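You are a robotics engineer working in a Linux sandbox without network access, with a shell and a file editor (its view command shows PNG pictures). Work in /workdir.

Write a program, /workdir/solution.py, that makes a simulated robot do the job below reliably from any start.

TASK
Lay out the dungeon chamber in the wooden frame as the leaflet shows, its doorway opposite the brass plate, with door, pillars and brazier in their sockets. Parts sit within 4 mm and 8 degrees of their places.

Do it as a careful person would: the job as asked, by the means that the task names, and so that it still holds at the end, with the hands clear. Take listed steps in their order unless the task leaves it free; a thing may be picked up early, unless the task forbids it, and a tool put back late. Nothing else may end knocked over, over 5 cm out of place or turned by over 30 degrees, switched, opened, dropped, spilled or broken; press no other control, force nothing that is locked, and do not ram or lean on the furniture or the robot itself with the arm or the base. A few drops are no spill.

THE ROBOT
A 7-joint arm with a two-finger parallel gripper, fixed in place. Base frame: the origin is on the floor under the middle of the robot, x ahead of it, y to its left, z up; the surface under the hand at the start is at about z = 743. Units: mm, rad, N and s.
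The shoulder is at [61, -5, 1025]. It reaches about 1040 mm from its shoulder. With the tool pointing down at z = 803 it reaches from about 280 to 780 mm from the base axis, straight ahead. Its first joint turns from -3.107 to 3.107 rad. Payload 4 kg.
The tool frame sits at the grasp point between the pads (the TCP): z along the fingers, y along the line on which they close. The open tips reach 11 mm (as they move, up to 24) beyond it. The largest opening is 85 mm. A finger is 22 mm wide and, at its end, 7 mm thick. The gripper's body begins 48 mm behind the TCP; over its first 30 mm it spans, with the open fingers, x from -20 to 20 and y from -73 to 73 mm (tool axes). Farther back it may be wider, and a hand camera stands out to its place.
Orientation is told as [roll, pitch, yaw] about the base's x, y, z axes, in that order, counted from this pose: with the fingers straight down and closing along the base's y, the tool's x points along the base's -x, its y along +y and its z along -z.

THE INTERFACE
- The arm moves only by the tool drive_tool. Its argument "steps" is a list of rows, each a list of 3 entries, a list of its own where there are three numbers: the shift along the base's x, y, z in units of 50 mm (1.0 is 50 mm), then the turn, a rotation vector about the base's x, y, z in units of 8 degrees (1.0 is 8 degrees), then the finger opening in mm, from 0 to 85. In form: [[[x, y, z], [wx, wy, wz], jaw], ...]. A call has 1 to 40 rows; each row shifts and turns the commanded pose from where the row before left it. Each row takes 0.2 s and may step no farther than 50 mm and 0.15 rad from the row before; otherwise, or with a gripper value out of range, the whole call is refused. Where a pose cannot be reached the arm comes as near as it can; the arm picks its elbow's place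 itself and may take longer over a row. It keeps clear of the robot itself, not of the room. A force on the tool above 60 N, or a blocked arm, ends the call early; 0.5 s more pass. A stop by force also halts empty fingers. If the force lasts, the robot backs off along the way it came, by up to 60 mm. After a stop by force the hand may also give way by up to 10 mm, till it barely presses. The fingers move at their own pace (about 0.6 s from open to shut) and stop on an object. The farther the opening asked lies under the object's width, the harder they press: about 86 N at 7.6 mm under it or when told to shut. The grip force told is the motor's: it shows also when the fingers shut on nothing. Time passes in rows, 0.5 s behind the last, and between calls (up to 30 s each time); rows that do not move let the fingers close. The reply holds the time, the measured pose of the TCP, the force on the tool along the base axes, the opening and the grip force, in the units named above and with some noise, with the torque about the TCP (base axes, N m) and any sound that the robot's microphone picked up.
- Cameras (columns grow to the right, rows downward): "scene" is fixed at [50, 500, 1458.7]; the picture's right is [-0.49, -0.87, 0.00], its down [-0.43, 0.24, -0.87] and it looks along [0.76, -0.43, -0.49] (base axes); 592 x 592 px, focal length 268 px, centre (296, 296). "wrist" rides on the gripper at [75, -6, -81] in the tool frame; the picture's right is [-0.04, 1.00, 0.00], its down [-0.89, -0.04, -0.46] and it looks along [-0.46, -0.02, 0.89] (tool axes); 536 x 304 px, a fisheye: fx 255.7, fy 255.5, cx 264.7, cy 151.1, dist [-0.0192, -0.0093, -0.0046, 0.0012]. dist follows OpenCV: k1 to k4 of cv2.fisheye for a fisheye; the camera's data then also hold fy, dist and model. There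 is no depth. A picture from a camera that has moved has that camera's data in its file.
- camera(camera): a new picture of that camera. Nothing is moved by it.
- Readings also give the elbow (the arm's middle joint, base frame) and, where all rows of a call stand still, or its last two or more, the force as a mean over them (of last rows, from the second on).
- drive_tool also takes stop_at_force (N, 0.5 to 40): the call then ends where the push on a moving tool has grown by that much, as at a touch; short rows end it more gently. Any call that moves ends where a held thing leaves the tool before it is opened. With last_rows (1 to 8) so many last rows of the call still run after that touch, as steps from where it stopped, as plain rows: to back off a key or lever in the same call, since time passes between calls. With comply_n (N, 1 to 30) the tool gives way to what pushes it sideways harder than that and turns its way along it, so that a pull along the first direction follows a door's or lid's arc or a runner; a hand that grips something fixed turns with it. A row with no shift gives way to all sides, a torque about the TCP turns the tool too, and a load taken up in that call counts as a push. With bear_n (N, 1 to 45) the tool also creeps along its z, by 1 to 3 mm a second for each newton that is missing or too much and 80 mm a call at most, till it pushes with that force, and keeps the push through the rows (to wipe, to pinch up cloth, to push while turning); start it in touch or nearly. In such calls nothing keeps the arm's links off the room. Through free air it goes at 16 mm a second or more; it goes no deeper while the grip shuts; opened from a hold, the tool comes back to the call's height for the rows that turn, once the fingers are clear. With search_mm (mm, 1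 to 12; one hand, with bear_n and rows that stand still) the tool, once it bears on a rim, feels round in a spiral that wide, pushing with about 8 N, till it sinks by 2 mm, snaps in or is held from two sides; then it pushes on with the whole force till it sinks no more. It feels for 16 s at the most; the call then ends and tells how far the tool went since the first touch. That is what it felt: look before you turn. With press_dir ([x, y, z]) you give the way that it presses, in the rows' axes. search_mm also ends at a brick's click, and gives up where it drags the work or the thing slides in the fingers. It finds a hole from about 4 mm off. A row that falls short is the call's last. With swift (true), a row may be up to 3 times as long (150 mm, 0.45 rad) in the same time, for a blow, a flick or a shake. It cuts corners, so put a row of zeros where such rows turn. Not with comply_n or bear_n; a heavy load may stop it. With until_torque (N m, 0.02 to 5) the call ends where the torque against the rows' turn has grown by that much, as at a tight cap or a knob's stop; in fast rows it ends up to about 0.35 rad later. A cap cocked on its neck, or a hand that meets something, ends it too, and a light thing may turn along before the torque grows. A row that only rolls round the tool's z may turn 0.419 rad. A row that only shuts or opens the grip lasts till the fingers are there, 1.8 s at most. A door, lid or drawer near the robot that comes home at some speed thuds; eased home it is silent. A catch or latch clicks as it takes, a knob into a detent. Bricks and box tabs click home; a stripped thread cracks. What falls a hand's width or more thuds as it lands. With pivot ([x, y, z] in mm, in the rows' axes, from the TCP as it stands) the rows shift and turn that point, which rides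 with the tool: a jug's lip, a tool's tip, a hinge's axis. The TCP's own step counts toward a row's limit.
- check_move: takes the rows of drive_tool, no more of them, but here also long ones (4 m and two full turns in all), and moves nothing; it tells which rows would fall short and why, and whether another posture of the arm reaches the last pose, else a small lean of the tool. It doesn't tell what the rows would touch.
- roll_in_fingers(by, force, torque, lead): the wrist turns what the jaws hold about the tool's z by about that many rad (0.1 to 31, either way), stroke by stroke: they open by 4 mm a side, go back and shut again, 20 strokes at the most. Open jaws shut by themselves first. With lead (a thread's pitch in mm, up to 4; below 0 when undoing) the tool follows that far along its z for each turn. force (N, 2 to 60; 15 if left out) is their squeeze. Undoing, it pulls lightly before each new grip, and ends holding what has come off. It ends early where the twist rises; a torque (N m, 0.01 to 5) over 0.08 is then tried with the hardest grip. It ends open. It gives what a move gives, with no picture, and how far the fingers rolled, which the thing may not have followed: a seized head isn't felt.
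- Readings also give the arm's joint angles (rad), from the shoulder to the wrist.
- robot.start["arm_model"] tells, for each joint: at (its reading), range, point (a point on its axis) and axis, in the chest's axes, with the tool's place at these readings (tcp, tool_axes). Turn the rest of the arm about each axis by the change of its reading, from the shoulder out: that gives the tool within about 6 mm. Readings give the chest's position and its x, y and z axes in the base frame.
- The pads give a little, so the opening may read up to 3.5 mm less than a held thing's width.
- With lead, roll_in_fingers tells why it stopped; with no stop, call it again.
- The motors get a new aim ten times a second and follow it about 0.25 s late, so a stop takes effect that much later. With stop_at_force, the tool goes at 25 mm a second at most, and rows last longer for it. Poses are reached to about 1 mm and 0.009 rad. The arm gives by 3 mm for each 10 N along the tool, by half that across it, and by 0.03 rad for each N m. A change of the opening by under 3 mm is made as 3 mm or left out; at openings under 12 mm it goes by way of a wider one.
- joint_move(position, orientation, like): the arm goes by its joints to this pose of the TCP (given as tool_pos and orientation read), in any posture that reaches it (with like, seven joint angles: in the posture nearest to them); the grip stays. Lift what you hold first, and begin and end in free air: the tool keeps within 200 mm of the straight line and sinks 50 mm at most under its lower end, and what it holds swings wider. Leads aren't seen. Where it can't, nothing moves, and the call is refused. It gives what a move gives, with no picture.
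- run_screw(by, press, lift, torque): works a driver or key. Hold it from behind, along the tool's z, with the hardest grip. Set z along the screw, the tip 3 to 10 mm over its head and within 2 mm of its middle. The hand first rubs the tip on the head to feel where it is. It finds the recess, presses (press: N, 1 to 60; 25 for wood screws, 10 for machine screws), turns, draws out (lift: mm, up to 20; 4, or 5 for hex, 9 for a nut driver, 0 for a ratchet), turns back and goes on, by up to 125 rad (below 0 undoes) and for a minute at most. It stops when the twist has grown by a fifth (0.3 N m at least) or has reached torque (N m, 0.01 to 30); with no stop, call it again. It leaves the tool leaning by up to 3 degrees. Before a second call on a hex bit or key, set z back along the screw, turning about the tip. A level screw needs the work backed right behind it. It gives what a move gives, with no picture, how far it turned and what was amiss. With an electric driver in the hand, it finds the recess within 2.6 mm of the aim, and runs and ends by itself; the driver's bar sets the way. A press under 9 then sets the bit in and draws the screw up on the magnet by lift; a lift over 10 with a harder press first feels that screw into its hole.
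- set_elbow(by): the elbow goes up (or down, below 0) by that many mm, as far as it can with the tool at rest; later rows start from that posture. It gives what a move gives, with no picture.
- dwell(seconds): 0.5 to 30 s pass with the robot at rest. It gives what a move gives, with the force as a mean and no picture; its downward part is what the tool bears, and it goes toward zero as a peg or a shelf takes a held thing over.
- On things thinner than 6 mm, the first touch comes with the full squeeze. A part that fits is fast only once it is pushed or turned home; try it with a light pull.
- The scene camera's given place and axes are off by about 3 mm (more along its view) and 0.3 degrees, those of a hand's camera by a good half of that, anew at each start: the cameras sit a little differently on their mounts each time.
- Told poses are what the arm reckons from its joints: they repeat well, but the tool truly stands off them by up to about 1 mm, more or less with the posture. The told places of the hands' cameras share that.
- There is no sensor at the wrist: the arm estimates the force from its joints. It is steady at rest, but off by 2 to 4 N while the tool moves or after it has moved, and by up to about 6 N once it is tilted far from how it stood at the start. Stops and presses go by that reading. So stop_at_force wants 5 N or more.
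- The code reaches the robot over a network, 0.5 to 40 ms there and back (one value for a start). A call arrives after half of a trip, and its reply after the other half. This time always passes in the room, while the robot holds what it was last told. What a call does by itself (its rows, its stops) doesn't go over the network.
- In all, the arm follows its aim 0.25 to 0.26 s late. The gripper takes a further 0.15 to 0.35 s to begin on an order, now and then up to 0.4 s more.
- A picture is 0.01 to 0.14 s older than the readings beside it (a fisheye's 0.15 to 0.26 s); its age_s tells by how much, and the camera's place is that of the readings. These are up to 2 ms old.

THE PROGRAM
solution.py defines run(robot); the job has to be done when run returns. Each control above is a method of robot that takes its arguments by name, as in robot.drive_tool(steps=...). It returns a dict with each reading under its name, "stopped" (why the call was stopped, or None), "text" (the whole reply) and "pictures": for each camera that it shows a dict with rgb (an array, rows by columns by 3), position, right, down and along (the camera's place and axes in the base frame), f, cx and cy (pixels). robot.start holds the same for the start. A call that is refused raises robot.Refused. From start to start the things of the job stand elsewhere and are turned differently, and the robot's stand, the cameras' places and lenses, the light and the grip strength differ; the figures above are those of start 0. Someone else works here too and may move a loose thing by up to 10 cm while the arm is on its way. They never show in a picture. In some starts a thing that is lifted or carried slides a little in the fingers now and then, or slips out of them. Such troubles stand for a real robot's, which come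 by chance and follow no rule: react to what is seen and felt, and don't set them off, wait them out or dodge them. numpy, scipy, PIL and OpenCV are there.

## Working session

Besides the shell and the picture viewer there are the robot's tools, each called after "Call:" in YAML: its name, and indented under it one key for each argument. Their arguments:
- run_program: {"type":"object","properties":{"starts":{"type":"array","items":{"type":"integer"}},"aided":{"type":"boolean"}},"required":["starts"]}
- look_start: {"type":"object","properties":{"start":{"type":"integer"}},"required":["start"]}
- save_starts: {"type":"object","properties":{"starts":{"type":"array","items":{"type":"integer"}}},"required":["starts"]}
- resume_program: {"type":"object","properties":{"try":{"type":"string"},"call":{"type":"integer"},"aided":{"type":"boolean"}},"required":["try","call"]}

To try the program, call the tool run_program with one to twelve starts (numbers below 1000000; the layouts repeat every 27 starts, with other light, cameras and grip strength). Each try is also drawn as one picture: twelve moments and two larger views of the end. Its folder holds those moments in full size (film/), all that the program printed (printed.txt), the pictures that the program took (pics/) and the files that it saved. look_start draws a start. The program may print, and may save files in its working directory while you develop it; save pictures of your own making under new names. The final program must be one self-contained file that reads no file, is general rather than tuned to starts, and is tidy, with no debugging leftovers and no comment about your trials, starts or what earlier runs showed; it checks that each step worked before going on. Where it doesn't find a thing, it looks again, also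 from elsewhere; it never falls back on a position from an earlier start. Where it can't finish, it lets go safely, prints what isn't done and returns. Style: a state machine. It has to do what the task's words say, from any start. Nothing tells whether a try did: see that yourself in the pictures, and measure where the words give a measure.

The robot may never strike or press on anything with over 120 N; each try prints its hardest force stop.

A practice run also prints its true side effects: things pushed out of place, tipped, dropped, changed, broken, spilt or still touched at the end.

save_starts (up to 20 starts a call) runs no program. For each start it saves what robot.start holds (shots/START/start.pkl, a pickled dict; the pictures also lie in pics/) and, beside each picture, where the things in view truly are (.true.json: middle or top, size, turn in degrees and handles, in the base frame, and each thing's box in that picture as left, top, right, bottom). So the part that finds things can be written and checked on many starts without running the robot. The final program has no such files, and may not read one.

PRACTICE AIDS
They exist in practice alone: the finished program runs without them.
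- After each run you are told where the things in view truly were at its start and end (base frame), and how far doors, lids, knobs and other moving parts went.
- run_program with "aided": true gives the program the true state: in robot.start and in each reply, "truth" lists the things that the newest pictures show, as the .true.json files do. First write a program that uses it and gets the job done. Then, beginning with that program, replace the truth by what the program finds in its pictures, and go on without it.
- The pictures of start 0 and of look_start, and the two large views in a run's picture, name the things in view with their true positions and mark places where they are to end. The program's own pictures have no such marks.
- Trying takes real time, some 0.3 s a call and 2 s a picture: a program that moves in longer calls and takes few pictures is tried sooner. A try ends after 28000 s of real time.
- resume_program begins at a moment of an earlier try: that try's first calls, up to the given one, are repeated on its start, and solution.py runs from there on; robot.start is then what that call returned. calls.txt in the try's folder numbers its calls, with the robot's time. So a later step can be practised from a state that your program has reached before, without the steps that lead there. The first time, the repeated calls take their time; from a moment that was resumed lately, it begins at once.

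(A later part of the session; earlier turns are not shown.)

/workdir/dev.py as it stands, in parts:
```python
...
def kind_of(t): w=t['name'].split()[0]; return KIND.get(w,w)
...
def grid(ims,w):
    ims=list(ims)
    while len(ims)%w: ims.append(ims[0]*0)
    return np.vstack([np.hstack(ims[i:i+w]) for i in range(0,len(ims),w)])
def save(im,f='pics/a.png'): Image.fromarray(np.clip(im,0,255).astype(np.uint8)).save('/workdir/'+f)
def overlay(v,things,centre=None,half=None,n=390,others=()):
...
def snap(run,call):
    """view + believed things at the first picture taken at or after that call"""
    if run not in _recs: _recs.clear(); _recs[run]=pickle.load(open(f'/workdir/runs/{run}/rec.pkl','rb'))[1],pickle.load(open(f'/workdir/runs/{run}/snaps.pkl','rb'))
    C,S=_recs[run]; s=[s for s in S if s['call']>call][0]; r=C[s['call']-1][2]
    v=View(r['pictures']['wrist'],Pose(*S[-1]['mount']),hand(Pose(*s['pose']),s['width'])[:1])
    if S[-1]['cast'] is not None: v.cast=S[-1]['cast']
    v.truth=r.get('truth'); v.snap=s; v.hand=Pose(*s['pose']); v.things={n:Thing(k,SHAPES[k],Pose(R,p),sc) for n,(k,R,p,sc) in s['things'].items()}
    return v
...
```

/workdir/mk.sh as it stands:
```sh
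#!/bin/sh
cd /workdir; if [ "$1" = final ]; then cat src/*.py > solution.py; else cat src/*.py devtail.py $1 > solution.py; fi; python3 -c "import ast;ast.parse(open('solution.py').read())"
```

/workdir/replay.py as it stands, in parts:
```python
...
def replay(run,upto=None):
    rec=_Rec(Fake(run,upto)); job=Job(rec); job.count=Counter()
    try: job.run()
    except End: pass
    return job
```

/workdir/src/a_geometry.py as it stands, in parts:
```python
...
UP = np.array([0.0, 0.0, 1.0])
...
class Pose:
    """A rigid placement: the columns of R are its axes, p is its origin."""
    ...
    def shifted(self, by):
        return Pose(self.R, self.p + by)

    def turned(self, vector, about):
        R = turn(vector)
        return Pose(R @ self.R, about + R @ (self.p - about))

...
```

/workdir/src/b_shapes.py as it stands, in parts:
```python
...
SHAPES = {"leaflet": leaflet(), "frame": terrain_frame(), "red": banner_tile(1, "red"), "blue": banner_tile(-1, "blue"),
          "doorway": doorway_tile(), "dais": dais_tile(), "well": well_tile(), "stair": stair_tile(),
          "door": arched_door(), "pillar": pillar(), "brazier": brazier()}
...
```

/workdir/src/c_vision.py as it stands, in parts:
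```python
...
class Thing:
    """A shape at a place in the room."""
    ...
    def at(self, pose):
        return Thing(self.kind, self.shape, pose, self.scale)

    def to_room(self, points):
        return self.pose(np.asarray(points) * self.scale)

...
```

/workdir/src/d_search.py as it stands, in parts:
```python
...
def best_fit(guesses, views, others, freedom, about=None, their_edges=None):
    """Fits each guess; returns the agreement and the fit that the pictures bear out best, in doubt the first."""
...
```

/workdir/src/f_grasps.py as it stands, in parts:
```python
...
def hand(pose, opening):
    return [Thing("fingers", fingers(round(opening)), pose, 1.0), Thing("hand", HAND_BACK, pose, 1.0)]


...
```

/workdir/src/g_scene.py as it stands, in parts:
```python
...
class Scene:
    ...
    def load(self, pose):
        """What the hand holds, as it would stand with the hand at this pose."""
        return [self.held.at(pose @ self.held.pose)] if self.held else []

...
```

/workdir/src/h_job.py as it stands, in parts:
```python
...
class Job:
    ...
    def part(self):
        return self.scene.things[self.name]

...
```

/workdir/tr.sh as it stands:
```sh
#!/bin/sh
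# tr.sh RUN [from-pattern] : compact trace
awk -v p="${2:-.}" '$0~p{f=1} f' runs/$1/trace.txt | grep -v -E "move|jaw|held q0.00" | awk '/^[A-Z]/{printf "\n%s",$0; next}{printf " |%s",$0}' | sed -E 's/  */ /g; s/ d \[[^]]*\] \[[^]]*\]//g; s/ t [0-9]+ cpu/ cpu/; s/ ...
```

Call:
run_program:
  starts: [113,114,115,116,117,118,119,54,55,56,57,59]
  aided: true

```text
start 113: the program ran to its end; ended at 514 s after 279 calls; force stops 0; side effects: none; picture: runs/028_start113/film.png
truly, at the start (base frame, mm): terrain frame middle [640.0, 82.0, 742.0], turned -75.0 degrees; red banner tile middle [790.0, 251.0, 756.0], turned -84.0 degrees; blue banner tile middle [469.0, -192.0, 756.0], turned -91.0 degrees; doorway tile middle [701.0, -147.0, 756.0], turned -120.0 degrees; dais tile middle [546.0, 498.0, 746.0], turned -32.0 degrees; well tile middle [472.0, 251.0, 756.0], turned 110.0 degrees; stair tile middle [568.0, -103.0, 756.0], turned 149.0 degrees; arched door middle [698.0, 429.0, 763.0], turned -100.0 degrees; stone pillar middle [740.0, -243.0, 762.0], turned -68.0 degrees; stone pillar middle [650.0, 324.0, 762.0], turned -74.0 degrees; brazier middle [667.0, -251.0, 756.0], turned -114.0 degrees
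truly, at the end (base frame, mm): terrain frame middle [640.0, 82.0, 742.0], turned -75.0 degrees; red banner tile middle [646.0, 165.0, 768.0], turned -75.0 degrees; blue banner tile middle [687.0, 13.0, 768.0], turned -75.0 degrees; doorway tile middle [692.0, 95.0, 768.0], turned -75.0 degrees; dais tile middle [641.0, 82.0, 759.0], turned -75.0 degrees; well tile middle [576.0, 119.0, 768.0], turned -75.0 degrees; stair tile middle [605.0, 18.0, 768.0], turned -75.0 degrees; arched door middle [706.0, 98.0, 779.0], turned -75.0 degrees; stone pillar middle [637.0, 150.0, 778.0], turned -165.0 degrees; stone pillar middle [671.0, 22.0, 778.0], turned -165.0 degrees; brazier middle [642.0, 82.0, 790.0], turned -75.0 degrees; leaflet middle [936.0, -29.0, 873.0], turned -82.0 degrees
The chamber is laid out.
{'approach': 11, 'miss': 7, 'put_aside': 1} cpu 92

start 114: the program ran to its end; ended at 573 s after 289 calls; force stops 0; side effects: none; picture: runs/028_start114/film.png
truly, at the start (base frame, mm): terrain frame middle [630.0, 102.0, 751.0], turned -66.0 degrees; red banner tile middle [751.0, -162.0, 765.0], turned 7.0 degrees; blue banner tile middle [746.0, 314.0, 765.0], turned 106.0 degrees; doorway tile middle [440.0, -144.0, 765.0], turned -7.0 degrees; dais tile middle [618.0, 433.0, 755.0], turned 6.0 degrees; well tile middle [611.0, -108.0, 765.0], turned 11.0 degrees; stair tile middle [547.0, 310.0, 765.0], turned -78.0 degrees; arched door middle [770.0, 419.0, 772.0], turned -63.0 degrees; stone pillar middle [572.0, -307.0, 771.0], turned -83.0 degrees; stone pillar middle [628.0, 321.0, 771.0], turned -84.0 degrees; brazier middle [676.0, -256.0, 765.0], turned -119.0 degrees
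truly, at the end (base frame, mm): terrain frame middle [538.0, 75.0, 751.0], turned -68.0 degrees; red banner tile middle [532.0, 160.0, 777.0], turned -68.0 degrees; blue banner tile middle [593.0, 11.0, 777.0], turned -68.0 degrees; doorway tile middle [587.0, 96.0, 777.0], turned -68.0 degrees; dais tile middle [538.0, 76.0, 767.0], turned -68.0 degrees; well tile middle [468.0, 105.0, 777.0], turned -68.0 degrees; stair tile middle [509.0, 7.0, 777.0], turned -68.0 degrees; arched door middle [601.0, 102.0, 789.0], turned 112.0 degrees; stone pillar middle [526.0, 143.0, 787.0], turned -158.0 degrees; stone pillar middle [576.0, 19.0, 787.0], turned -158.0 degrees; brazier middle [539.0, 77.0, 800.0], turned -68.0 degrees
The chamber is laid out.
{'approach': 12, 'search_frame': 1, 'search_table': 2, 'search': 1} cpu 142

start 115: the program ran to its end; ended at 317 s after 231 calls; force stops 0; side effects: none; picture: runs/028_start115/film.png
truly, at the start (base frame, mm): terrain frame middle [676.0, 133.0, 753.0], turned -84.0 degrees; red banner tile middle [521.0, -197.0, 767.0], turned 104.0 degrees; blue banner tile middle [746.0, 337.0, 767.0], turned 130.0 degrees; doorway tile middle [765.0, -119.0, 767.0], turned -85.0 degrees; dais tile middle [521.0, 450.0, 756.0], turned -38.0 degrees; well tile middle [553.0, -67.0, 767.0], turned 12.0 degrees; stair tile middle [454.0, 296.0, 767.0], turned -76.0 degrees; arched door middle [651.0, -264.0, 773.0], turned 108.0 degrees; stone pillar middle [557.0, 352.0, 772.0], turned -112.0 degrees; stone pillar middle [738.0, 454.0, 772.0], turned -53.0 degrees; brazier middle [679.0, -79.0, 767.0], turned -69.0 degrees
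truly, at the end (base frame, mm): terrain frame middle [682.0, 136.0, 753.0], turned -87.0 degrees; red banner tile middle [712.0, 253.0, 788.0], turned 93.0 degrees; blue banner tile middle [713.0, 58.0, 779.0], turned -87.0 degrees; doorway tile middle [492.0, 118.0, 767.0], turned -140.0 degrees; dais tile middle [521.0, 450.0, 756.0], turned -38.0 degrees; stair tile middle [491.0, 77.0, 767.0], turned -122.0 degrees; arched door middle [647.0, -276.0, 773.0], turned 112.0 degrees; stone pillar middle [549.0, 347.0, 772.0], turned -100.0 degrees; stone pillar middle [738.0, 454.0, 772.0], turned -53.0 degrees; brazier middle [686.0, -76.0, 767.0], turned -69.0 degrees
Not done: doorway tile, dais tile, well tile, stair tile, door, left pillar, right pillar, brazier
{'approach': 3, 'put_aside': 14} cpu 69

start 116: the program ran to its end; ended at 428 s after 232 calls; force stops 0; side effects: none; picture: runs/028_start116/film.png
truly, at the start (base frame, mm): terrain frame middle [625.0, 89.0, 750.0], turned -79.0 degrees; red banner tile middle [743.0, 336.0, 763.0], turned -40.0 degrees; blue banner tile middle [531.0, -238.0, 763.0], turned -43.0 degrees; doorway tile middle [730.0, -146.0, 763.0], turned -94.0 degrees; dais tile middle [463.0, 401.0, 753.0], turned -13.0 degrees; well tile middle [440.0, 230.0, 763.0], turned -64.0 degrees; stair tile middle [433.0, -1.0, 763.0], turned -30.0 degrees; arched door middle [627.0, -102.0, 770.0], turned -74.0 degrees; stone pillar middle [573.0, 490.0, 769.0], turned -44.0 degrees; stone pillar middle [654.0, -173.0, 769.0], turned -118.0 degrees; brazier middle [587.0, 333.0, 763.0], turned -95.0 degrees
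truly, at the end (base frame, mm): terrain frame middle [626.0, 89.0, 750.0], turned -79.0 degrees; red banner tile middle [637.0, 172.0, 776.0], turned -79.0 degrees; blue banner tile middle [667.0, 16.0, 776.0], turned -79.0 degrees; doorway tile middle [678.0, 98.0, 776.0], turned -79.0 degrees; dais tile middle [627.0, 89.0, 766.0], turned -79.0 degrees; well tile middle [564.0, 131.0, 776.0], turned -79.0 degrees; stair tile middle [584.0, 28.0, 776.0], turned -80.0 degrees; arched door middle [692.0, 100.0, 787.0], turned -79.0 degrees; stone pillar middle [627.0, 157.0, 786.0], turned 11.0 degrees; stone pillar middle [652.0, 27.0, 786.0], turned -169.0 degrees; brazier middle [627.0, 89.0, 798.0], turned -80.0 degrees; leaflet middle [935.0, 26.0, 871.0], turned -94.0 degrees
The chamber is laid out.
{'approach': 10, 'miss': 1} cpu 89

start 117: the program ran to its end; ended at 516 s after 275 calls; force stops 0; side effects: none; picture: runs/028_start117/film.png
truly, at the start (base frame, mm): terrain frame middle [631.0, 13.0, 752.0], turned -47.0 degrees; red banner tile middle [582.0, 252.0, 765.0], turned 164.0 degrees; blue banner tile middle [462.0, -117.0, 765.0], turned 103.0 degrees; doorway tile middle [786.0, 265.0, 765.0], turned 32.0 degrees; dais tile middle [492.0, 339.0, 756.0], turned 26.0 degrees; well tile middle [713.0, -184.0, 765.0], turned -67.0 degrees; stair tile middle [529.0, -277.0, 765.0], turned 165.0 degrees; arched door middle [675.0, 203.0, 771.0], turned -163.0 degrees; stone pillar middle [639.0, 375.0, 770.0], turned -61.0 degrees; stone pillar middle [682.0, -362.0, 770.0], turned -108.0 degrees; brazier middle [582.0, -190.0, 765.0], turned -79.0 degrees
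truly, at the end (base frame, mm): terrain frame middle [631.0, 13.0, 752.0], turned -47.0 degrees; red banner tile middle [600.0, 81.0, 776.0], turned -47.0 degrees; blue banner tile middle [697.0, -22.0, 776.0], turned -47.0 degrees; doorway tile middle [665.0, 46.0, 776.0], turned -47.0 degrees; dais tile middle [632.0, 14.0, 767.0], turned -47.0 degrees; well tile middle [564.0, 15.0, 776.0], turned -47.0 degrees; stair tile middle [630.0, -53.0, 776.0], turned -47.0 degrees; arched door middle [675.0, 56.0, 786.0], turned 133.0 degrees; stone pillar middle [599.0, 65.0, 785.0], turned -137.0 degrees; stone pillar middle [681.0, -21.0, 785.0], turned -136.0 degrees; brazier middle [632.0, 14.0, 796.0], turned -47.0 degrees; leaflet middle [978.0, 40.0, 870.0], turned -92.0 degrees
The chamber is laid out.
{'approach': 13, 'lost': 1, 'search': 1, 'miss': 1} cpu 91

start 118: the program ran to its end; ended at 533 s after 299 calls; force stops 0; side effects: none; picture: runs/028_start118/film.png
truly, at the start (base frame, mm): terrain frame middle [618.0, 85.0, 752.0], turned -88.0 degrees; red banner tile middle [735.0, 255.0, 766.0], turned -94.0 degrees; blue banner tile middle [578.0, 301.0, 766.0], turned 137.0 degrees; doorway tile middle [524.0, -203.0, 766.0], turned 16.0 degrees; dais tile middle [487.0, 431.0, 755.0], turned 10.0 degrees; well tile middle [579.0, -118.0, 766.0], turned -2.0 degrees; stair tile middle [713.0, -164.0, 766.0], turned -86.0 degrees; arched door middle [769.0, 368.0, 772.0], turned -58.0 degrees; stone pillar middle [641.0, -171.0, 771.0], turned -94.0 degrees; stone pillar middle [693.0, 316.0, 771.0], turned -47.0 degrees; brazier middle [669.0, -362.0, 766.0], turned -104.0 degrees
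truly, at the end (base frame, mm): terrain frame middle [618.0, 84.0, 752.0], turned -88.0 degrees; red banner tile middle [642.0, 166.0, 778.0], turned -88.0 degrees; blue banner tile middle [648.0, 5.0, 778.0], turned -88.0 degrees; doorway tile middle [672.0, 87.0, 778.0], turned -88.0 degrees; dais tile middle [619.0, 85.0, 768.0], turned 92.0 degrees; well tile middle [562.0, 136.0, 778.0], turned -88.0 degrees; stair tile middle [568.0, 31.0, 778.0], turned -88.0 degrees; arched door middle [687.0, 88.0, 789.0], turned -88.0 degrees; stone pillar middle [635.0, 18.0, 788.0], turned -178.0 degrees; stone pillar middle [630.0, 152.0, 788.0], turned 2.0 degrees; brazier middle [619.0, 86.0, 801.0], turned -89.0 degrees; leaflet middle [952.0, 62.0, 882.0], turned -84.0 degrees
The chamber is laid out.
{'approach': 12, 'miss': 8, 'put_aside': 1} cpu 90

start 119: the program ran to its end; ended at 395 s after 227 calls; force stops 0; side effects: none; picture: runs/028_start119/film.png
truly, at the start (base frame, mm): terrain frame middle [632.0, 52.0, 750.0], turned -127.0 degrees; red banner tile middle [755.0, 220.0, 763.0], turned -100.0 degrees; blue banner tile middle [738.0, -227.0, 763.0], turned -172.0 degrees; doorway tile middle [549.0, -161.0, 763.0], turned -179.0 degrees; dais tile middle [598.0, 359.0, 753.0], turned -14.0 degrees; well tile middle [562.0, 244.0, 763.0], turned -117.0 degrees; stair tile middle [529.0, -239.0, 763.0], turned -170.0 degrees; arched door middle [603.0, -279.0, 769.0], turned -132.0 degrees; stone pillar middle [703.0, 338.0, 768.0], turned -107.0 degrees; stone pillar middle [598.0, -399.0, 768.0], turned -140.0 degrees; brazier middle [626.0, 227.0, 763.0], turned -110.0 degrees
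truly, at the end (base frame, mm): terrain frame middle [632.0, 52.0, 750.0], turned -127.0 degrees; red banner tile middle [697.0, 97.0, 775.0], turned -127.0 degrees; blue banner tile middle [608.0, -23.0, 775.0], turned -127.0 degrees; doorway tile middle [672.0, 22.0, 775.0], turned -127.0 degrees; dais tile middle [634.0, 52.0, 765.0], turned 53.0 degrees; well tile middle [622.0, 122.0, 775.0], turned -127.0 degrees; stair tile middle [563.0, 43.0, 775.0], turned -127.0 degrees; arched door middle [684.0, 14.0, 785.0], turned -127.0 degrees; stone pillar middle [606.0, -6.0, 784.0], turned -37.0 degrees; stone pillar middle [680.0, 94.0, 784.0], turned -37.0 degrees; brazier middle [634.0, 52.0, 796.0], turned 143.0 degrees; leaflet middle [975.0, 97.0, 866.0], turned -100.0 degrees
The chamber is laid out.
{'approach': 10} cpu 69

start 54: the program ran to its end; ended at 391 s after 227 calls; force stops 0; side effects: none; picture: runs/028_start54/film.png
truly, at the start (base frame, mm): terrain frame middle [615.0, 48.0, 752.0], turned -89.0 degrees; red banner tile middle [476.0, 278.0, 764.0], turned -157.0 degrees; blue banner tile middle [551.0, -228.0, 764.0], turned -98.0 degrees; doorway tile middle [701.0, -165.0, 764.0], turned -77.0 degrees; dais tile middle [606.0, 390.0, 755.0], turned -28.0 degrees; well tile middle [588.0, -133.0, 764.0], turned -33.0 degrees; stair tile middle [747.0, 290.0, 764.0], turned -8.0 degrees; arched door middle [671.0, -271.0, 770.0], turned 22.0 degrees; stone pillar middle [699.0, -327.0, 769.0], turned -82.0 degrees; stone pillar middle [686.0, 346.0, 769.0], turned -110.0 degrees; brazier middle [665.0, 289.0, 764.0], turned -83.0 degrees
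truly, at the end (base frame, mm): terrain frame middle [615.0, 48.0, 752.0], turned -89.0 degrees; red banner tile middle [638.0, 118.0, 775.0], turned -89.0 degrees; blue banner tile middle [639.0, -23.0, 775.0], turned -89.0 degrees; doorway tile middle [662.0, 49.0, 775.0], turned -89.0 degrees; dais tile middle [616.0, 48.0, 766.0], turned 90.0 degrees; well tile middle [568.0, 94.0, 775.0], turned -89.0 degrees; stair tile middle [569.0, 1.0, 775.0], turned -90.0 degrees; arched door middle [675.0, 49.0, 785.0], turned 91.0 degrees; stone pillar middle [628.0, -11.0, 784.0], turned -179.0 degrees; stone pillar middle [627.0, 106.0, 784.0], turned -90.0 degrees; brazier middle [616.0, 48.0, 795.0], turned -89.0 degrees; leaflet middle [928.0, 151.0, 872.0], turned -95.0 degrees
The chamber is laid out.
{'approach': 10} cpu 68

start 55: the program ran to its end; ended at 407 s after 228 calls; force stops 0; side effects: none; picture: runs/028_start55/film.png
truly, at the start (base frame, mm): terrain frame middle [611.0, 159.0, 745.0], turned -80.0 degrees; red banner tile middle [741.0, 382.0, 759.0], turned -47.0 degrees; blue banner tile middle [446.0, 290.0, 759.0], turned 1.0 degrees; doorway tile middle [536.0, -43.0, 759.0], turned -7.0 degrees; dais tile middle [501.0, 487.0, 749.0], turned -19.0 degrees; well tile middle [525.0, -125.0, 759.0], turned -178.0 degrees; stair tile middle [684.0, -34.0, 759.0], turned -95.0 degrees; arched door middle [620.0, 437.0, 766.0], turned -95.0 degrees; stone pillar middle [656.0, -175.0, 765.0], turned -79.0 degrees; stone pillar middle [613.0, -133.0, 765.0], turned -95.0 degrees; brazier middle [704.0, 536.0, 759.0], turned -87.0 degrees
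truly, at the end (base frame, mm): terrain frame middle [611.0, 159.0, 745.0], turned -80.0 degrees; red banner tile middle [624.0, 242.0, 772.0], turned -80.0 degrees; blue banner tile middle [651.0, 85.0, 772.0], turned -80.0 degrees; doorway tile middle [663.0, 169.0, 772.0], turned -80.0 degrees; dais tile middle [612.0, 158.0, 762.0], turned 100.0 degrees; well tile middle [550.0, 203.0, 772.0], turned -80.0 degrees; stair tile middle [568.0, 99.0, 772.0], turned -81.0 degrees; arched door middle [678.0, 171.0, 783.0], turned -80.0 degrees; stone pillar middle [636.0, 96.0, 782.0], turned -170.0 degrees; stone pillar middle [614.0, 227.0, 782.0], turned 10.0 degrees; brazier middle [612.0, 158.0, 794.0], turned -82.0 degrees; leaflet middle [942.0, 129.0, 865.0], turned -90.0 degrees
The chamber is laid out.
{'approach': 10} cpu 67

start 56: the program ran to its end; ended at 542 s after 323 calls; force stops 0; side effects: none; picture: runs/028_start56/film.png
truly, at the start (base frame, mm): terrain frame middle [636.0, -21.0, 747.0], turned -114.0 degrees; red banner tile middle [771.0, 139.0, 759.0], turned -81.0 degrees; blue banner tile middle [426.0, -259.0, 759.0], turned -139.0 degrees; doorway tile middle [530.0, 69.0, 759.0], turned 63.0 degrees; dais tile middle [658.0, 300.0, 750.0], turned 0.0 degrees; well tile middle [681.0, -271.0, 759.0], turned 59.0 degrees; stair tile middle [583.0, -266.0, 759.0], turned -35.0 degrees; arched door middle [764.0, 250.0, 765.0], turned -108.0 degrees; stone pillar middle [564.0, -341.0, 764.0], turned -84.0 degrees; stone pillar middle [606.0, 160.0, 764.0], turned -96.0 degrees; brazier middle [522.0, -326.0, 759.0], turned -124.0 degrees
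truly, at the end (base frame, mm): terrain frame middle [636.0, -21.0, 747.0], turned -114.0 degrees; red banner tile middle [687.0, 34.0, 770.0], turned -114.0 degrees; blue banner tile middle [629.0, -95.0, 770.0], turned -114.0 degrees; doorway tile middle [679.0, -41.0, 770.0], turned -114.0 degrees; dais tile middle [637.0, -20.0, 761.0], turned 65.0 degrees; well tile middle [613.0, 42.0, 770.0], turned -114.0 degrees; stair tile middle [574.0, -43.0, 770.0], turned -114.0 degrees; arched door middle [691.0, -46.0, 780.0], turned -114.0 degrees; stone pillar middle [672.0, 28.0, 779.0], turned -24.0 degrees; stone pillar middle [624.0, -80.0, 779.0], turned -24.0 degrees; brazier middle [636.0, -20.0, 790.0], turned -115.0 degrees; leaflet middle [928.0, -86.0, 864.0], turned -91.0 degrees
The chamber is laid out.
{'approach': 12, 'miss': 14, 'put_aside': 2} cpu 69

start 57: the program ran to its end; ended at 400 s after 227 calls; force stops 0; side effects: none; picture: runs/028_start57/film.png
truly, at the start (base frame, mm): terrain frame middle [625.0, 39.0, 751.0], turned -105.0 degrees; red banner tile middle [507.0, 208.0, 764.0], turned -174.0 degrees; blue banner tile middle [586.0, -222.0, 764.0], turned -84.0 degrees; doorway tile middle [715.0, -273.0, 764.0], turned -84.0 degrees; dais tile middle [614.0, 295.0, 754.0], turned 2.0 degrees; well tile middle [557.0, -323.0, 764.0], turned 19.0 degrees; stair tile middle [794.0, 201.0, 764.0], turned 17.0 degrees; arched door middle [824.0, 277.0, 770.0], turned -127.0 degrees; stone pillar middle [660.0, -334.0, 769.0], turned -90.0 degrees; stone pillar middle [629.0, -391.0, 769.0], turned -91.0 degrees; brazier middle [673.0, 192.0, 764.0], turned -119.0 degrees
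truly, at the end (base frame, mm): terrain frame middle [625.0, 39.0, 751.0], turned -105.0 degrees; red banner tile middle [670.0, 105.0, 776.0], turned -105.0 degrees; blue banner tile middle [629.0, -40.0, 776.0], turned -105.0 degrees; doorway tile middle [673.0, 25.0, 776.0], turned -105.0 degrees; dais tile middle [626.0, 38.0, 766.0], turned 75.0 degrees; well tile middle [590.0, 101.0, 776.0], turned -105.0 degrees; stair tile middle [564.0, 5.0, 776.0], turned -106.0 degrees; arched door middle [687.0, 21.0, 786.0], turned -105.0 degrees; stone pillar middle [621.0, -25.0, 785.0], turned -15.0 degrees; stone pillar middle [655.0, 96.0, 785.0], turned -16.0 degrees; brazier middle [626.0, 38.0, 796.0], turned 165.0 degrees; leaflet middle [935.0, -121.0, 879.0], turned -90.0 degrees
The chamber is laid out.
{'approach': 10} cpu 67

start 59: the program ran to its end; ended at 419 s after 227 calls; force stops 0; side effects: none; picture: runs/028_start59/film.png
truly, at the start (base frame, mm): terrain frame middle [640.0, 82.0, 742.0], turned -75.0 degrees; red banner tile middle [790.0, 251.0, 756.0], turned -84.0 degrees; blue banner tile middle [469.0, -192.0, 756.0], turned -91.0 degrees; doorway tile middle [701.0, -147.0, 756.0], turned -120.0 degrees; dais tile middle [546.0, 498.0, 746.0], turned -32.0 degrees; well tile middle [472.0, 251.0, 756.0], turned 110.0 degrees; stair tile middle [568.0, -104.0, 756.0], turned 149.0 degrees; arched door middle [698.0, 429.0, 763.0], turned -100.0 degrees; stone pillar middle [740.0, -243.0, 762.0], turned -68.0 degrees; stone pillar middle [650.0, 324.0, 762.0], turned -74.0 degrees; brazier middle [667.0, -251.0, 756.0], turned -114.0 degrees
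truly, at the end (base frame, mm): terrain frame middle [640.0, 82.0, 742.0], turned -75.0 degrees; red banner tile middle [645.0, 165.0, 768.0], turned -75.0 degrees; blue banner tile middle [687.0, 13.0, 768.0], turned -75.0 degrees; doorway tile middle [691.0, 96.0, 768.0], turned -75.0 degrees; dais tile middle [641.0, 81.0, 759.0], turned -75.0 degrees; well tile middle [576.0, 119.0, 768.0], turned -75.0 degrees; stair tile middle [604.0, 19.0, 768.0], turned -74.0 degrees; arched door middle [706.0, 100.0, 779.0], turned 105.0 degrees; stone pillar middle [637.0, 150.0, 778.0], turned -165.0 degrees; stone pillar middle [671.0, 22.0, 778.0], turned -165.0 degrees; brazier middle [642.0, 81.0, 790.0], turned -74.0 degrees; leaflet middle [936.0, -29.0, 873.0], turned -82.0 degrees
The chamber is laid out.
{'approach': 10} cpu 68
```

```bash
cd /workdir && ./tr.sh 028_start115 . 260 | head -70
```

```text
STRAIGHTEN [None] call 0 cpu 1
SURVEY [None] call 0 cpu 1
FIND_FRAME [None] call 15 cpu 1
FEEL_MAT [None] call 21 cpu 5
FIND_PARTS [None] call 27 cpu 8 | see red banner tile True q0.68 err [-1. 0.4 -1.8] yaw -0.4 tilt 0/0 | see blue banner tile True q0.62 err [ 0.5 0.2 -0.5] yaw -0.0 tilt 0/0 | see doorway tile True q0.74 err [-1.1 -0.8 -1. ] yaw 0.2 tilt 0/0 | see dais tile Tr
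NEXT_STEP [None] call 30 cpu 49
PLAN [red banner tile] call 30 cpu 49 | cost 0.0 width 10.3 hold [-20. 5.3 39.2] stopover None q [-0.4 0.8 0. 1.6 0. 0.7 -2.5] tilt 0
APPROACH [red banner tile] call 30 cpu 50 | see red banner tile True q0.76 err [-0.4 -0.3 -1.7] yaw -0.4 tilt 0/0
TAKE [red banner tile] call 32 cpu 50 | see red banner tile True q0.80 err [-0.4 -1.4 -0.5] yaw -0.5 tilt 0/0
CARRY [red banner tile] call 35 cpu 50
AIM [red banner tile] call 37 cpu 50 | held q0.78/0.79 err [ 0.3 -0.4 -0.4] yaw -0.3 tilt 0/0 | see frame True q0.73 err [-0.2 -0.4 -0.1] yaw -0.1 tilt 0/0
AIM [red banner tile] call 39 cpu 51 | held q0.76/0.76 err [-0.1 -0.4 -0. ] yaw 0.3 tilt 0/0 | see frame True q0.65 err [ 0.1 -0.2 0.1] yaw -0.0 tilt 0/0
LOWER [red banner tile] call 40 cpu 51 | offset [ 2.4 -2.6 -0.3] F [2.2 0.8 2. ]
PRESS [red banner tile] call 42 cpu 51 | offset [ 2. -2.5 -0.4] F [ 1.7 -0.2 1.5]
CLOSE_UP [red banner tile] call 44 cpu 51 | offset [ 0.3 0.1 -0.3] F [ 1.8 -0.8 1.5]
LET_GO [red banner tile] call 46 cpu 51
CHECK [red banner tile] call 48 cpu 51 | see frame True q0.76 err [-0.1 -0.5 -0.4] yaw -0.2 tilt 0/0 | see red banner tile True q0.67 err [-0.3 0. 0.6] yaw -0.1 tilt 0/0
NEXT_STEP [red banner tile] call 49 cpu 51
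PLAN [blue banner tile] call 49 cpu 51 | cost 6.7 width 11.2 hold [-4.2 45.7 43.9] stopover None q [ 0.5 1.3 0. 0.5 0.1 1.4 -1.4] tilt 0
APPROACH [blue banner tile] call 49 cpu 51 | see blue banner tile True q0.79 err [ 0.3 0.6 -1. ] yaw 0.2 tilt 0/0
TAKE [blue banner tile] call 52 cpu 52 | see blue banner tile True q0.80 err [ 0.7 -0.4 -1.1] yaw 0.0 tilt 0/0
CARRY [blue banner tile] call 55 cpu 52
AIM [blue banner tile] call 57 cpu 52 | held q0.76/0.78 err [-0.8 -1.5 -0.3] yaw -0.3 tilt 1/0 | see frame True q0.82 err [-0.5 -0.8 -0.9] yaw -0.0 tilt 0/0
AIM [blue banner tile] call 59 cpu 52 | held q0.72/0.73 err [-1.3 -1.3 -0.6] yaw 0.1 tilt 0/0 | see frame True q0.75 err [ 0.2 -0.9 -1. ] yaw -0.0 tilt 0/0
LOWER [blue banner tile] call 60 cpu 53 | offset [-2.5 -1.9 0.8] F [1.9 0.9 0.7]
PRESS [blue banner tile] call 62 cpu 53 | offset [-2.2 -0.8 0.7] F [2.4 1.9 3.9]
CLOSE_UP [blue banner tile] call 64 cpu 53 | offset [-0.8 -1.1 1.2] F [1.5 1.7 1.6]
LET_GO [blue banner tile] call 66 cpu 53
CHECK [blue banner tile] call 68 cpu 53 | see frame True q0.78 err [-0.3 -0.9 -1.5] yaw -0.1 tilt 0/0 | see blue banner tile True q0.72 err [-1.2 -1.6 -1.5] yaw -0.1 tilt 0/0
NEXT_STEP [blue banner tile] call 69 cpu 53
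PLAN [doorway tile] call 69 cpu 53 | cost 5.7 width 10.3 hold [-36.7 20. 39.1] stopover [ 520. -280. 742.2] q [-0. 1.3 0. 0.5 0.3 1.4 1.6] tilt 0
APPROACH [doorway tile] call 69 cpu 53 | see doorway tile True q0.84 err [-2. -1.8 -1.4] yaw 0.2 tilt 0/0
TAKE [doorway tile] call 72 cpu 54 | see doorway tile True q0.84 err [-1.7 -1.9 -1.6] yaw 0.2 tilt 0/0
CARRY [doorway tile] call 75 cpu 54
AIM [doorway tile] call 77 cpu 54 | held q0.21/0.31 err [ 0.2 -10.9 41.9] yaw 0.2 tilt 0/47
PUT_ASIDE [doorway tile] call 79 cpu 54
CARRY [doorway tile] call 80 cpu 54
AIM [doorway tile] call 81 cpu 54 | held q0.17/0.28 err [ 0.3 -11.9 41.9] yaw 0.2 tilt 0/47
PUT_ASIDE [doorway tile] call 83 cpu 54
CARRY [doorway tile] call 84 cpu 54
AIM [doorway tile] call 85 cpu 54 | held q0.21/0.31 err [ 0.8 -11.5 41.6] yaw 0.3 tilt 0/47
PUT_ASIDE [doorway tile] call 87 cpu 55
CARRY [doorway tile] call 88 cpu 55
AIM [doorway tile] call 89 cpu 55 | held q0.33/0.36 err [ -0.1 -12.4 43.9] yaw -0.2 tilt 1/47
PUT_ASIDE [doorway tile] call 91 cpu 55
CARRY [doorway tile] call 92 cpu 55
AIM [doorway tile] call 93 cpu 55 | held q0.24/0.30 err [ -0.8 -12.2 43.4] yaw -1.8 tilt 0/48
PUT_ASIDE [doorway tile] call 95 cpu 55
CARRY [doorway tile] call 96 cpu 55
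AIM [doorway tile] call 97 cpu 55 | held q0.22/0.31 err [ -1.1 -13.2 43. ] yaw -1.8 tilt 0/48
PUT_ASIDE [doorway tile] call 99 cpu 56
CARRY [doorway tile] call 100 cpu 56
AIM [doorway tile] call 101 cpu 56 | held q0.35/0.36 err [ 8.6 -9.4 44.5] yaw -1.0 tilt 1/48
PUT_ASIDE [doorway tile] call 103 cpu 56
CARRY [doorway tile] call 104 cpu 56
AIM [doorway tile] call 105 cpu 56 | held q0.40/0.40 err [ 8.5 -9.2 44.4] yaw -1.1 tilt 1/48
PUT_ASIDE [doorway tile] call 107 cpu 56
CARRY [doorway tile] call 108 cpu 56
AIM [doorway tile] call 109 cpu 56 | held q0.20/0.45 err [-0.8 -3.6 20.8] yaw -2.1 tilt 30/48
PUT_ASIDE [doorway tile] call 111 cpu 57
CARRY [doorway tile] call 112 cpu 57
AIM [doorway tile] call 113 cpu 57 | held q0.33/0.46 err [-10.7 3.4 17.3] yaw -1.6 tilt 6/21
PUT_ASIDE [doorway tile] call 115 cpu 57
CARRY [doorway tile] call 116 cpu 57
AIM [doorway tile] call 117 cpu 57 | held q0.35/0.47 err [-8.6 4.3 6.2] yaw -0.8 tilt 1/15
AIM [doorway tile] call 119 cpu 57 | held q0.19/0.33 err [-9.1 4.5 6.6] yaw -0.8 tilt 1/14
LOWER [doorway tile] call 120 cpu 58 | offset [ 0.5 1.2 18.6] F [3.5 0. 1. ]
PUT_ASIDE [doorway tile] call 121 cpu 58
CARRY [doorway tile] call 122 cpu 58
```

View /workdir/runs/028_start115/film.png

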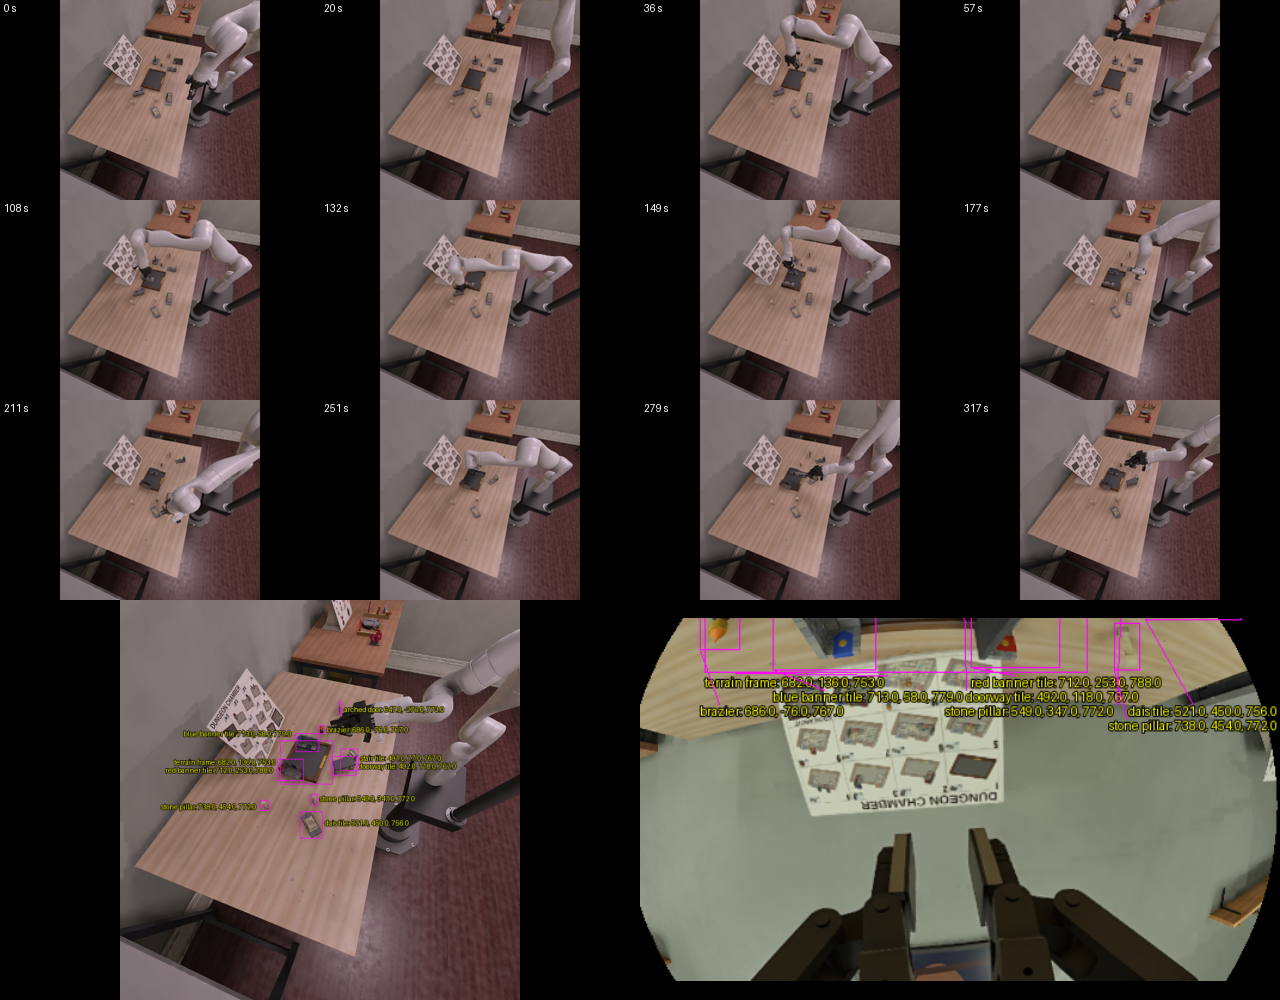

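```bash
cd /workdir && awk '/PLAN \[doorway/{f=1} f' runs/028_start115/trace.txt | head -30 | cut -c1-220; cat t10.py; python3 t10.py 028_start115 'doorway tile' 74 78 82 110 114 118
```

```text
PLAN [doorway tile] call 69 t 158 cpu 53
     cost 5.7 width 10.3 hold [-36.7  20.   39.1] stopover [ 520.  -280.   742.2] q [-0.   1.3  0.   0.5  0.3  1.4  1.6] tilt 0
APPROACH [doorway tile] call 69 t 158 cpu 53
     see doorway tile True q0.84 d [-0.7 -0.9  0.6] [-0.   0.1  0. ] err [-2.  -1.8 -1.4] yaw 0.2 tilt 0/0
TAKE [doorway tile] call 72 t 161 cpu 54
     move 6.0 True  off [ 0.  -0.1 -0.5] F [2.6 1.4 0.5]
     see doorway tile True q0.84 d [-0.   0.2  0.3] [-0.   0.1 -0. ] err [-1.7 -1.9 -1.6] yaw 0.2 tilt 0/0
     jaw 3.3 -> 10.4 73.3
CARRY [doorway tile] call 75 t 167 cpu 54
AIM [doorway tile] call 77 t 171 cpu 54
     held q0.21/0.31 d [-0.  0.  0.] [0. 0. 0.] err [  0.2 -10.9  41.9] yaw 0.2 tilt 0/47
     move 6.0 False stopped off [ 0.5 -1.1 54.2] F [3.8 1.4 2. ]
PUT_ASIDE [doorway tile] call 79 t 174 cpu 54
CARRY [doorway tile] call 80 t 175 cpu 54
AIM [doorway tile] call 81 t 178 cpu 54
     held q0.17/0.28 d [-0.  0.  0.] [0. 0. 0.] err [  0.3 -11.9  41.9] yaw 0.2 tilt 0/47
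     move 6.0 False stopped off [ 0.1 -0.2 54.4] F [3.1 0.3 1.1]
PUT_ASIDE [doorway tile] call 83 t 180 cpu 54
CARRY [doorway tile] call 84 t 181 cpu 54
AIM [doorway tile] call 85 t 182 cpu 54
     held q0.21/0.31 d [-0.  0.  0.] [0. 0. 0.] err [  0.8 -11.5  41.6] yaw 0.3 tilt 0/47
     move 6.0 False stopped off [ 0.7 -0.4 54.2] F [ 3.  -0.9  0.3]
PUT_ASIDE [doorway tile] call 87 t 185 cpu 55
CARRY [doorway tile] call 88 t 186 cpu 55
AIM [doorway tile] call 89 t 188 cpu 55
     held q0.33/0.36 d [-1.1  0.1 -0.6] [ 1.3 -0.6  0.1] err [ -0.1 -12.4  43.9] yaw -0.2 tilt 1/47
     move 6.0 False stopped off [-0.2  1.3 55.8] F [3.  0.6 2.4]
PUT_ASIDE [doorway tile] call 91 t 191 cpu 55
CARRY [doorway tile] call 92 t 192 cpu 55
AIM [doorway tile] call 93 t 194 cpu 55
from dev import *
R=sys.argv[1]; name=sys.argv[2]; ims=[]; last=None
for c in map(int,sys.argv[3:]):
    v=snap(R,c); th=v.things.get(name) or last; last=th
    im=v.rgb.clip(0,255).astype(np.uint8).copy()
    if th:
        m=EdgeMatch(v,th,[],2)
        for p in m.pixels: cv2.circle(im,tuple(np.rint(p).astype(int)),0,(0,255,0),1)
    cv2.putText(im,str(v.snap['call']),(30,30),0,.7,(255,255,0),2); ims.append(im)
save(grid(ims,3))
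```

View /workdir/pics/a.png

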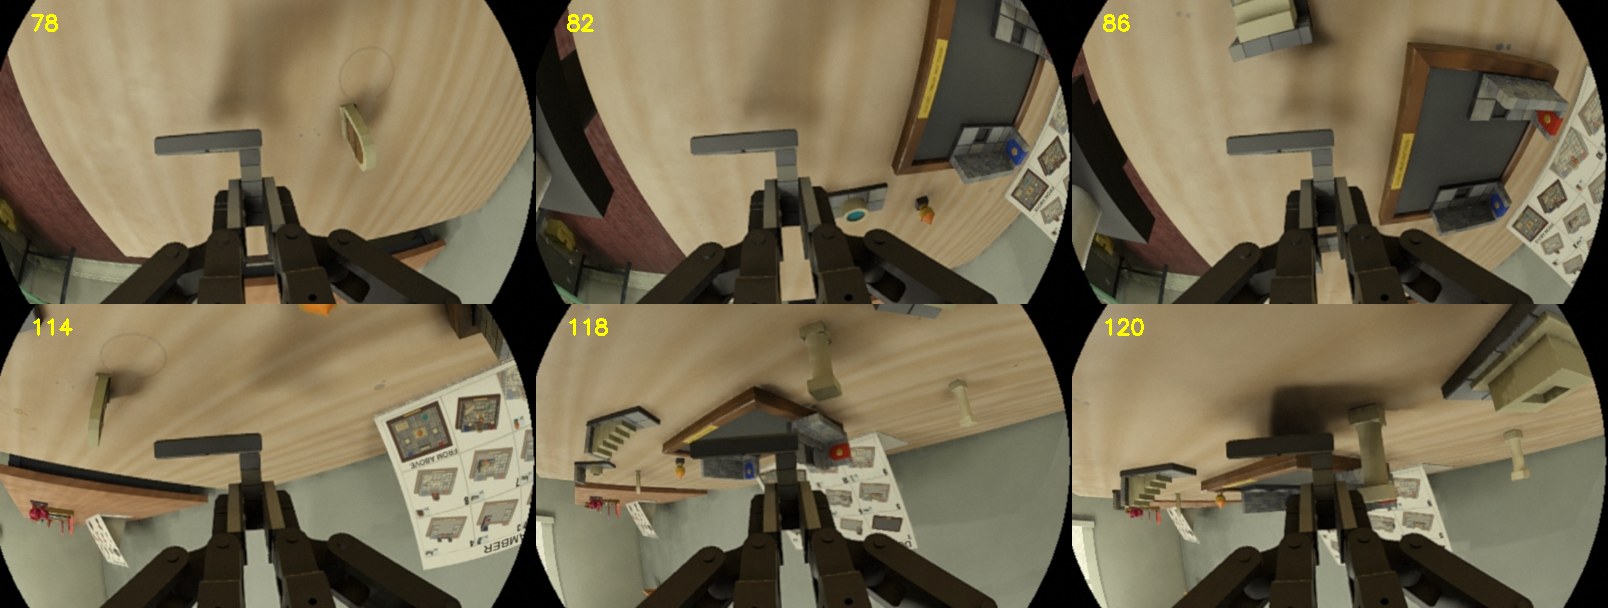

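```bash
cd /workdir && cat dev.py | head -70; cat replay.py; cat mkres.py
```

```text
import glob,pickle,json,sys,time
from PIL import Image
for f in sorted(glob.glob('/workdir/src/*.py')): exec(compile(open(f).read(),f,'exec'))
KIND={'terrain':'frame','arched':'door','stone':'pillar'}
def kind_of(t): w=t['name'].split()[0]; return KIND.get(w,w)
def true_things(truth,s=None):
    if s is None: s=[t for t in truth if kind_of(t)=='frame'][0]['size'][0]/232
    return [Thing(kind_of(t),SHAPES[kind_of(t)],Pose(turn_z(np.radians(t['yaw'])),t['centre'][:2]+[t['foot_top_z'][0]+FRAME_BOARD*s*(kind_of(t)=='frame')]),s) for t in truth if kind_of(t)!='leaflet']
def grid(ims,w):
    ims=list(ims)
    while len(ims)%w: ims.append(ims[0]*0)
    return np.vstack([np.hstack(ims[i:i+w]) for i in range(0,len(ims),w)])
def save(im,f='pics/a.png'): Image.fromarray(np.clip(im,0,255).astype(np.uint8)).save('/workdir/'+f)
def overlay(v,things,centre=None,half=None,n=390,others=()):
    if centre is None: centre=things[0].middle
    if half is None: half=things[0].radius*1.1
    c=v.project(centre); k=n/(2*half*v.focal[0]/norm(centre-v.pose.p))
    U=np.stack(np.meshgrid(np.arange(n),np.arange(n)),-1); im=v.colours(c+(U-n/2)/k).clip(0,255).astype(np.uint8).copy()
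    for t in things:
        m=EdgeMatch(v,t,[o for o in list(things)+list(others) if o is not t],2)
        for p,a,l,o,w in zip(m.pixels,m.across,m.length,m.offset,m.weight):
            d=a[::-1]*[1,-1]*l*.2
            cv2.line(im,tuple((((p-d-c)*k+n/2)*16).astype(int)),tuple((((p+d-c)*k+n/2)*16).astype(int)),(0,255,0) if abs(o)<.8 and w>0.01 else (255,0,255),1,cv2.LINE_AA,4)
    return im
def load_log(run):
    L=pickle.load(open(f'/workdir/runs/{run}/log.pkl','rb')); V=[]
    for l in L:
        v=View(l['pic'],in_the_way=[Thing('fingers',fingers(round(l['w'])),Pose(*l['pose']),1)] if l['tag']!='scene' else []); v.tag=l['tag']; v.log=l; V.append(v)
    return V
RUNS=['007_start%d'%s for s in (0,1,3,5,6,34,35,9,38,10)]
_recs={}
def snap(run,call):
    """view + believed things at the first picture taken at or after that call"""
    if run not in _recs: _recs.clear(); _recs[run]=pickle.load(open(f'/workdir/runs/{run}/rec.pkl','rb'))[1],pickle.load(open(f'/workdir/runs/{run}/snaps.pkl','rb'))
    C,S=_recs[run]; s=[s for s in S if s['call']>call][0]; r=C[s['call']-1][2]
    v=View(r['pictures']['wrist'],Pose(*S[-1]['mount']),hand(Pose(*s['pose']),s['width'])[:1])
    if S[-1]['cast'] is not None: v.cast=S[-1]['cast']
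    v.truth=r.get('truth'); v.snap=s; v.hand=Pose(*s['pose']); v.things={n:Thing(k,SHAPES[k],Pose(R,p),sc) for n,(k,R,p,sc) in s['things'].items()}
    return v
import re
def calls(run,pat): return [(int(re.search(r'call (\d+)',l).group(1)),re.search(r'\[(.*?)\]',l).group(1)) for l in open(f'/workdir/runs/{run}/trace.txt') if re.match(pat,l)]
def runs(*ns): return [p.split('/')[-2] for n in ns for p in sorted(glob.glob('/workdir/runs/%03d_start*/snaps.pkl'%n))]
"""replay a recorded run offline with the current code: R=replay('011_start0', upto)"""
from dev import *
exec(compile(open('/workdir/devtail.py').read(),'devtail','exec'))
class End(BaseException): pass
class Fake:
    replay=True
    class Refused(Exception): pass
    def __init__(s,run,upto): s.start,s.calls=pickle.load(open(f'/workdir/runs/{run}/rec.pkl','rb')); s.i=0; s.upto=upto or len(s.calls)
    def __getattr__(s,n):
        def call(**k):
            if s.i>=s.upto or s.calls[s.i][0]!=n: print('replay ends at',s.i,n); raise End()
            s.i+=1; return s.calls[s.i-1][2]
        return call
def replay(run,upto=None):
    rec=_Rec(Fake(run,upto)); job=Job(rec); job.count=Counter()
    try: job.run()
    except End: pass
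    return job
"""python3 mkres.py RUN PART 'INJECT-dict'  -> builds solution.py that resumes before PART; prints the call number.
INJECT: {part name: [(where, (dx,dy,dz), rotvec), ...]}; where = 'here'|'seat'|(x,y); each entry is used up by one direct carry"""
import sys,os,pickle,re,base64
run,part=sys.argv[1:3]; inject=sys.argv[3] if len(sys.argv)>3 else '{}'
code='''
_INJECT = %s
_carry = Job.carry
@functools.wraps(_carry)
def _carry2(s):
    if _INJECT.get(s.name) and not s.stopover:
        where, d, rot = _INJECT[s.name].pop(0)
        pose = s.arm.pose if where == 'here' else s.above(0) if where == 'seat' else Pose(s.arm.pose.R, [*where, s.arm.pose.p[2]])
        pose = s.raised(pose.turned(rot, pose.p)); s.travel(pose.shifted(s.frame.pose.R @ d))
        if d[2] < 0: s.arm.move(s.arm.pose.shifted(d[2] * UP), stop_at_force=TOUCH)
        j = s.arm.jaw; s.arm.set_jaw(j + 22); s.arm.set_jaw(j); _log('INJECTED DROP')
        if not s.holds(): return s.lost
    return _carry(s)
Job.carry = _carry2
''' % inject
if run!='-':
    start,C=pickle.load(open(f'runs/{run}/rec.pkl','rb')); S=pickle.load(open(f'runs/{run}/snaps.pkl','rb'))
    call=[int(re.search(r'call (\d+)',l).group(1)) for l in open(f'runs/{run}/trace.txt') if l.startswith(f'PLAN [{part}]')][0]
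    s=[s for s in S if s['call']>call][0]; assert C[call-1][0]=='camera'
    st={k:v for k,v in start.items() if k not in('pictures','truth','text')}
    code+='''
import base64
_S, _ST = pickle.loads(base64.b64decode(%r))
_ainit = Arm.__init__
def _ainit2(s, robot):
    real = robot.start; robot.start = _ST; _ainit(s, robot); robot.start = real
    s._note(robot.dwell(seconds=0.5)); s.aim = s.pose; s.jaw = min(85, s.width)
Arm.__init__ = _ainit2
def survey(s):
    c = s.scene; c.mount = Pose(*_S['mount']); c.cast, c.table, c.scale, c.seated = _S['cast'], _S['table'], _S['scale'], _S['seated']
    c.things = {n: Thing(k, SHAPES[k], Pose(R, p), sc) for n, (k, R, p, sc) in _S['things'].items()}
    return s.next_step
Job.survey = survey
''' % base64.b64encode(pickle.dumps((s,st)))
    print('resume',run,'at call',call)
open('extra.py','w').write(code); os.system('./mk.sh extra.py')
```

```bash
cd /workdir && cat > t16.py <<'EOF'
from replay import *
job=replay('028_start115',77)
held=job.scene.held; pickle.dump((held.kind,held.pose.R,held.pose.p,held.scale),open('held.pkl','wb'))
EOF
time python3 t16.py; cat > t17.py <<'EOF'
from dev import *
np.set_printoptions(precision=1,suppress=True)
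k,R,p,s=pickle.load(open('held.pkl','rb')); held=Thing(k,SHAPES[k],Pose(R,p),s)
def swung(part, tool):
    pads, axis = tool([0, 0, 14]), tool.R[:, 1]
    lever = part.middle - pads
    most = np.arctan2(np.cross(lever, -UP) @ axis, -lever[2])
    return [part.at(part.pose.turned(np.sign(most) * rad * axis, pads).shifted(-mm * UP)) for rad in np.arange(0.3, abs(most)+.2, 0.1) for mm in (0, 5, 10, 15)]
ims=[]
for c in (77,81,85,89,93,97):
    v=snap('028_start115',c); part=held.at(v.hand@held.pose); T=[t for t in v.truth if kind_of(t)==k][0]
    t0=time.time(); G=swung(part,v.hand)
    res=[best_fit([g],[v],[],[4,0.3,4,0.01,0.08,0.008],v.hand) for g in G]
    res.sort(key=lambda e:-e[0])
    print(c,len(G),'%.1f s'%(time.time()-t0),T['tilt'])
    for q,th in res[:6]: print('   %.2f'%q,'%.0f'%np.degrees(th.pose.tilt),th.to_room([0,0,22.5])-T['centre'])
    ims.append(overlay(v,[res[0][1]]))
save(grid(ims,3))
EOF
python3 t17.py
```

```text
replay ends at 77 camera
77 60 0.6 s 47
   0.71 53 [-1.7  3.6 -3.3]
   0.70 52 [-1.5  2.  -3.5]
   0.66 48 [-1.4 -0.6 -0.7]
   0.59 44 [-1.3 -1.5  2.4]
   0.49 39 [-1.2 -3.2  5.7]
   0.46 34 [-0.9 -4.4 11.8]
81 60 0.5 s 47
   0.77 52 [-1.3  1.6 -3.4]
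   0.67 48 [-1.3 -1.2 -0.8]
   0.60 44 [-1.2 -1.9  2.4]
   0.60 44 [-1.1 -2.   2.5]
   0.47 34 [-0.8 -4.8 11.2]
   0.44 40 [-0.9 -3.8  6.6]
85 60 0.6 s 47
   0.71 48 [-0.9 -1.3 -0.9]
   0.57 43 [-0.7 -2.1  2.4]
   0.57 43 [-0.7 -2.1  2.5]
   0.53 48 [-1.   3.8  5.5]
   0.49 46 [-0.6  1.7 15.7]
   0.45 34 [-0.2 -4.4 13.5]
89 60 0.6 s 47
   0.77 50 [-1.1  0.8 -2. ]
   0.59 47 [-1.  -0.8 -0.1]
   0.53 34 [-0.5 -4.5 12.7]
   0.52 40 [-0.6 -2.4  5.6]
   0.52 38 [-0.7 -3.2  7.7]
   0.50 49 [-1.   1.6 11.5]
93 60 0.6 s 48
   0.82 53 [-1.   2.3 -3.2]
   0.73 54 [-1.1  3.1 -3.8]
   0.65 48 [-1.  -0.5 -0.6]
   0.59 44 [-1.  -1.5  2.2]
   0.51 40 [-0.9 -3.2  6.2]
   0.46 39 [-0.8 -4.   8.3]
97 60 0.5 s 48
   0.67 53 [-1.6  1.4 -3.9]
   0.66 49 [-1.6 -1.  -1. ]
   0.62 44 [-1.5 -2.   2.2]
   0.61 44 [-1.5 -2.   2.2]
   0.48 36 [-1.3 -4.7 10.1]
   0.45 34 [-1.2 -5.3 12.6]
real	0m45.933s
user	0m46.502s
sys	0m0.480s
```

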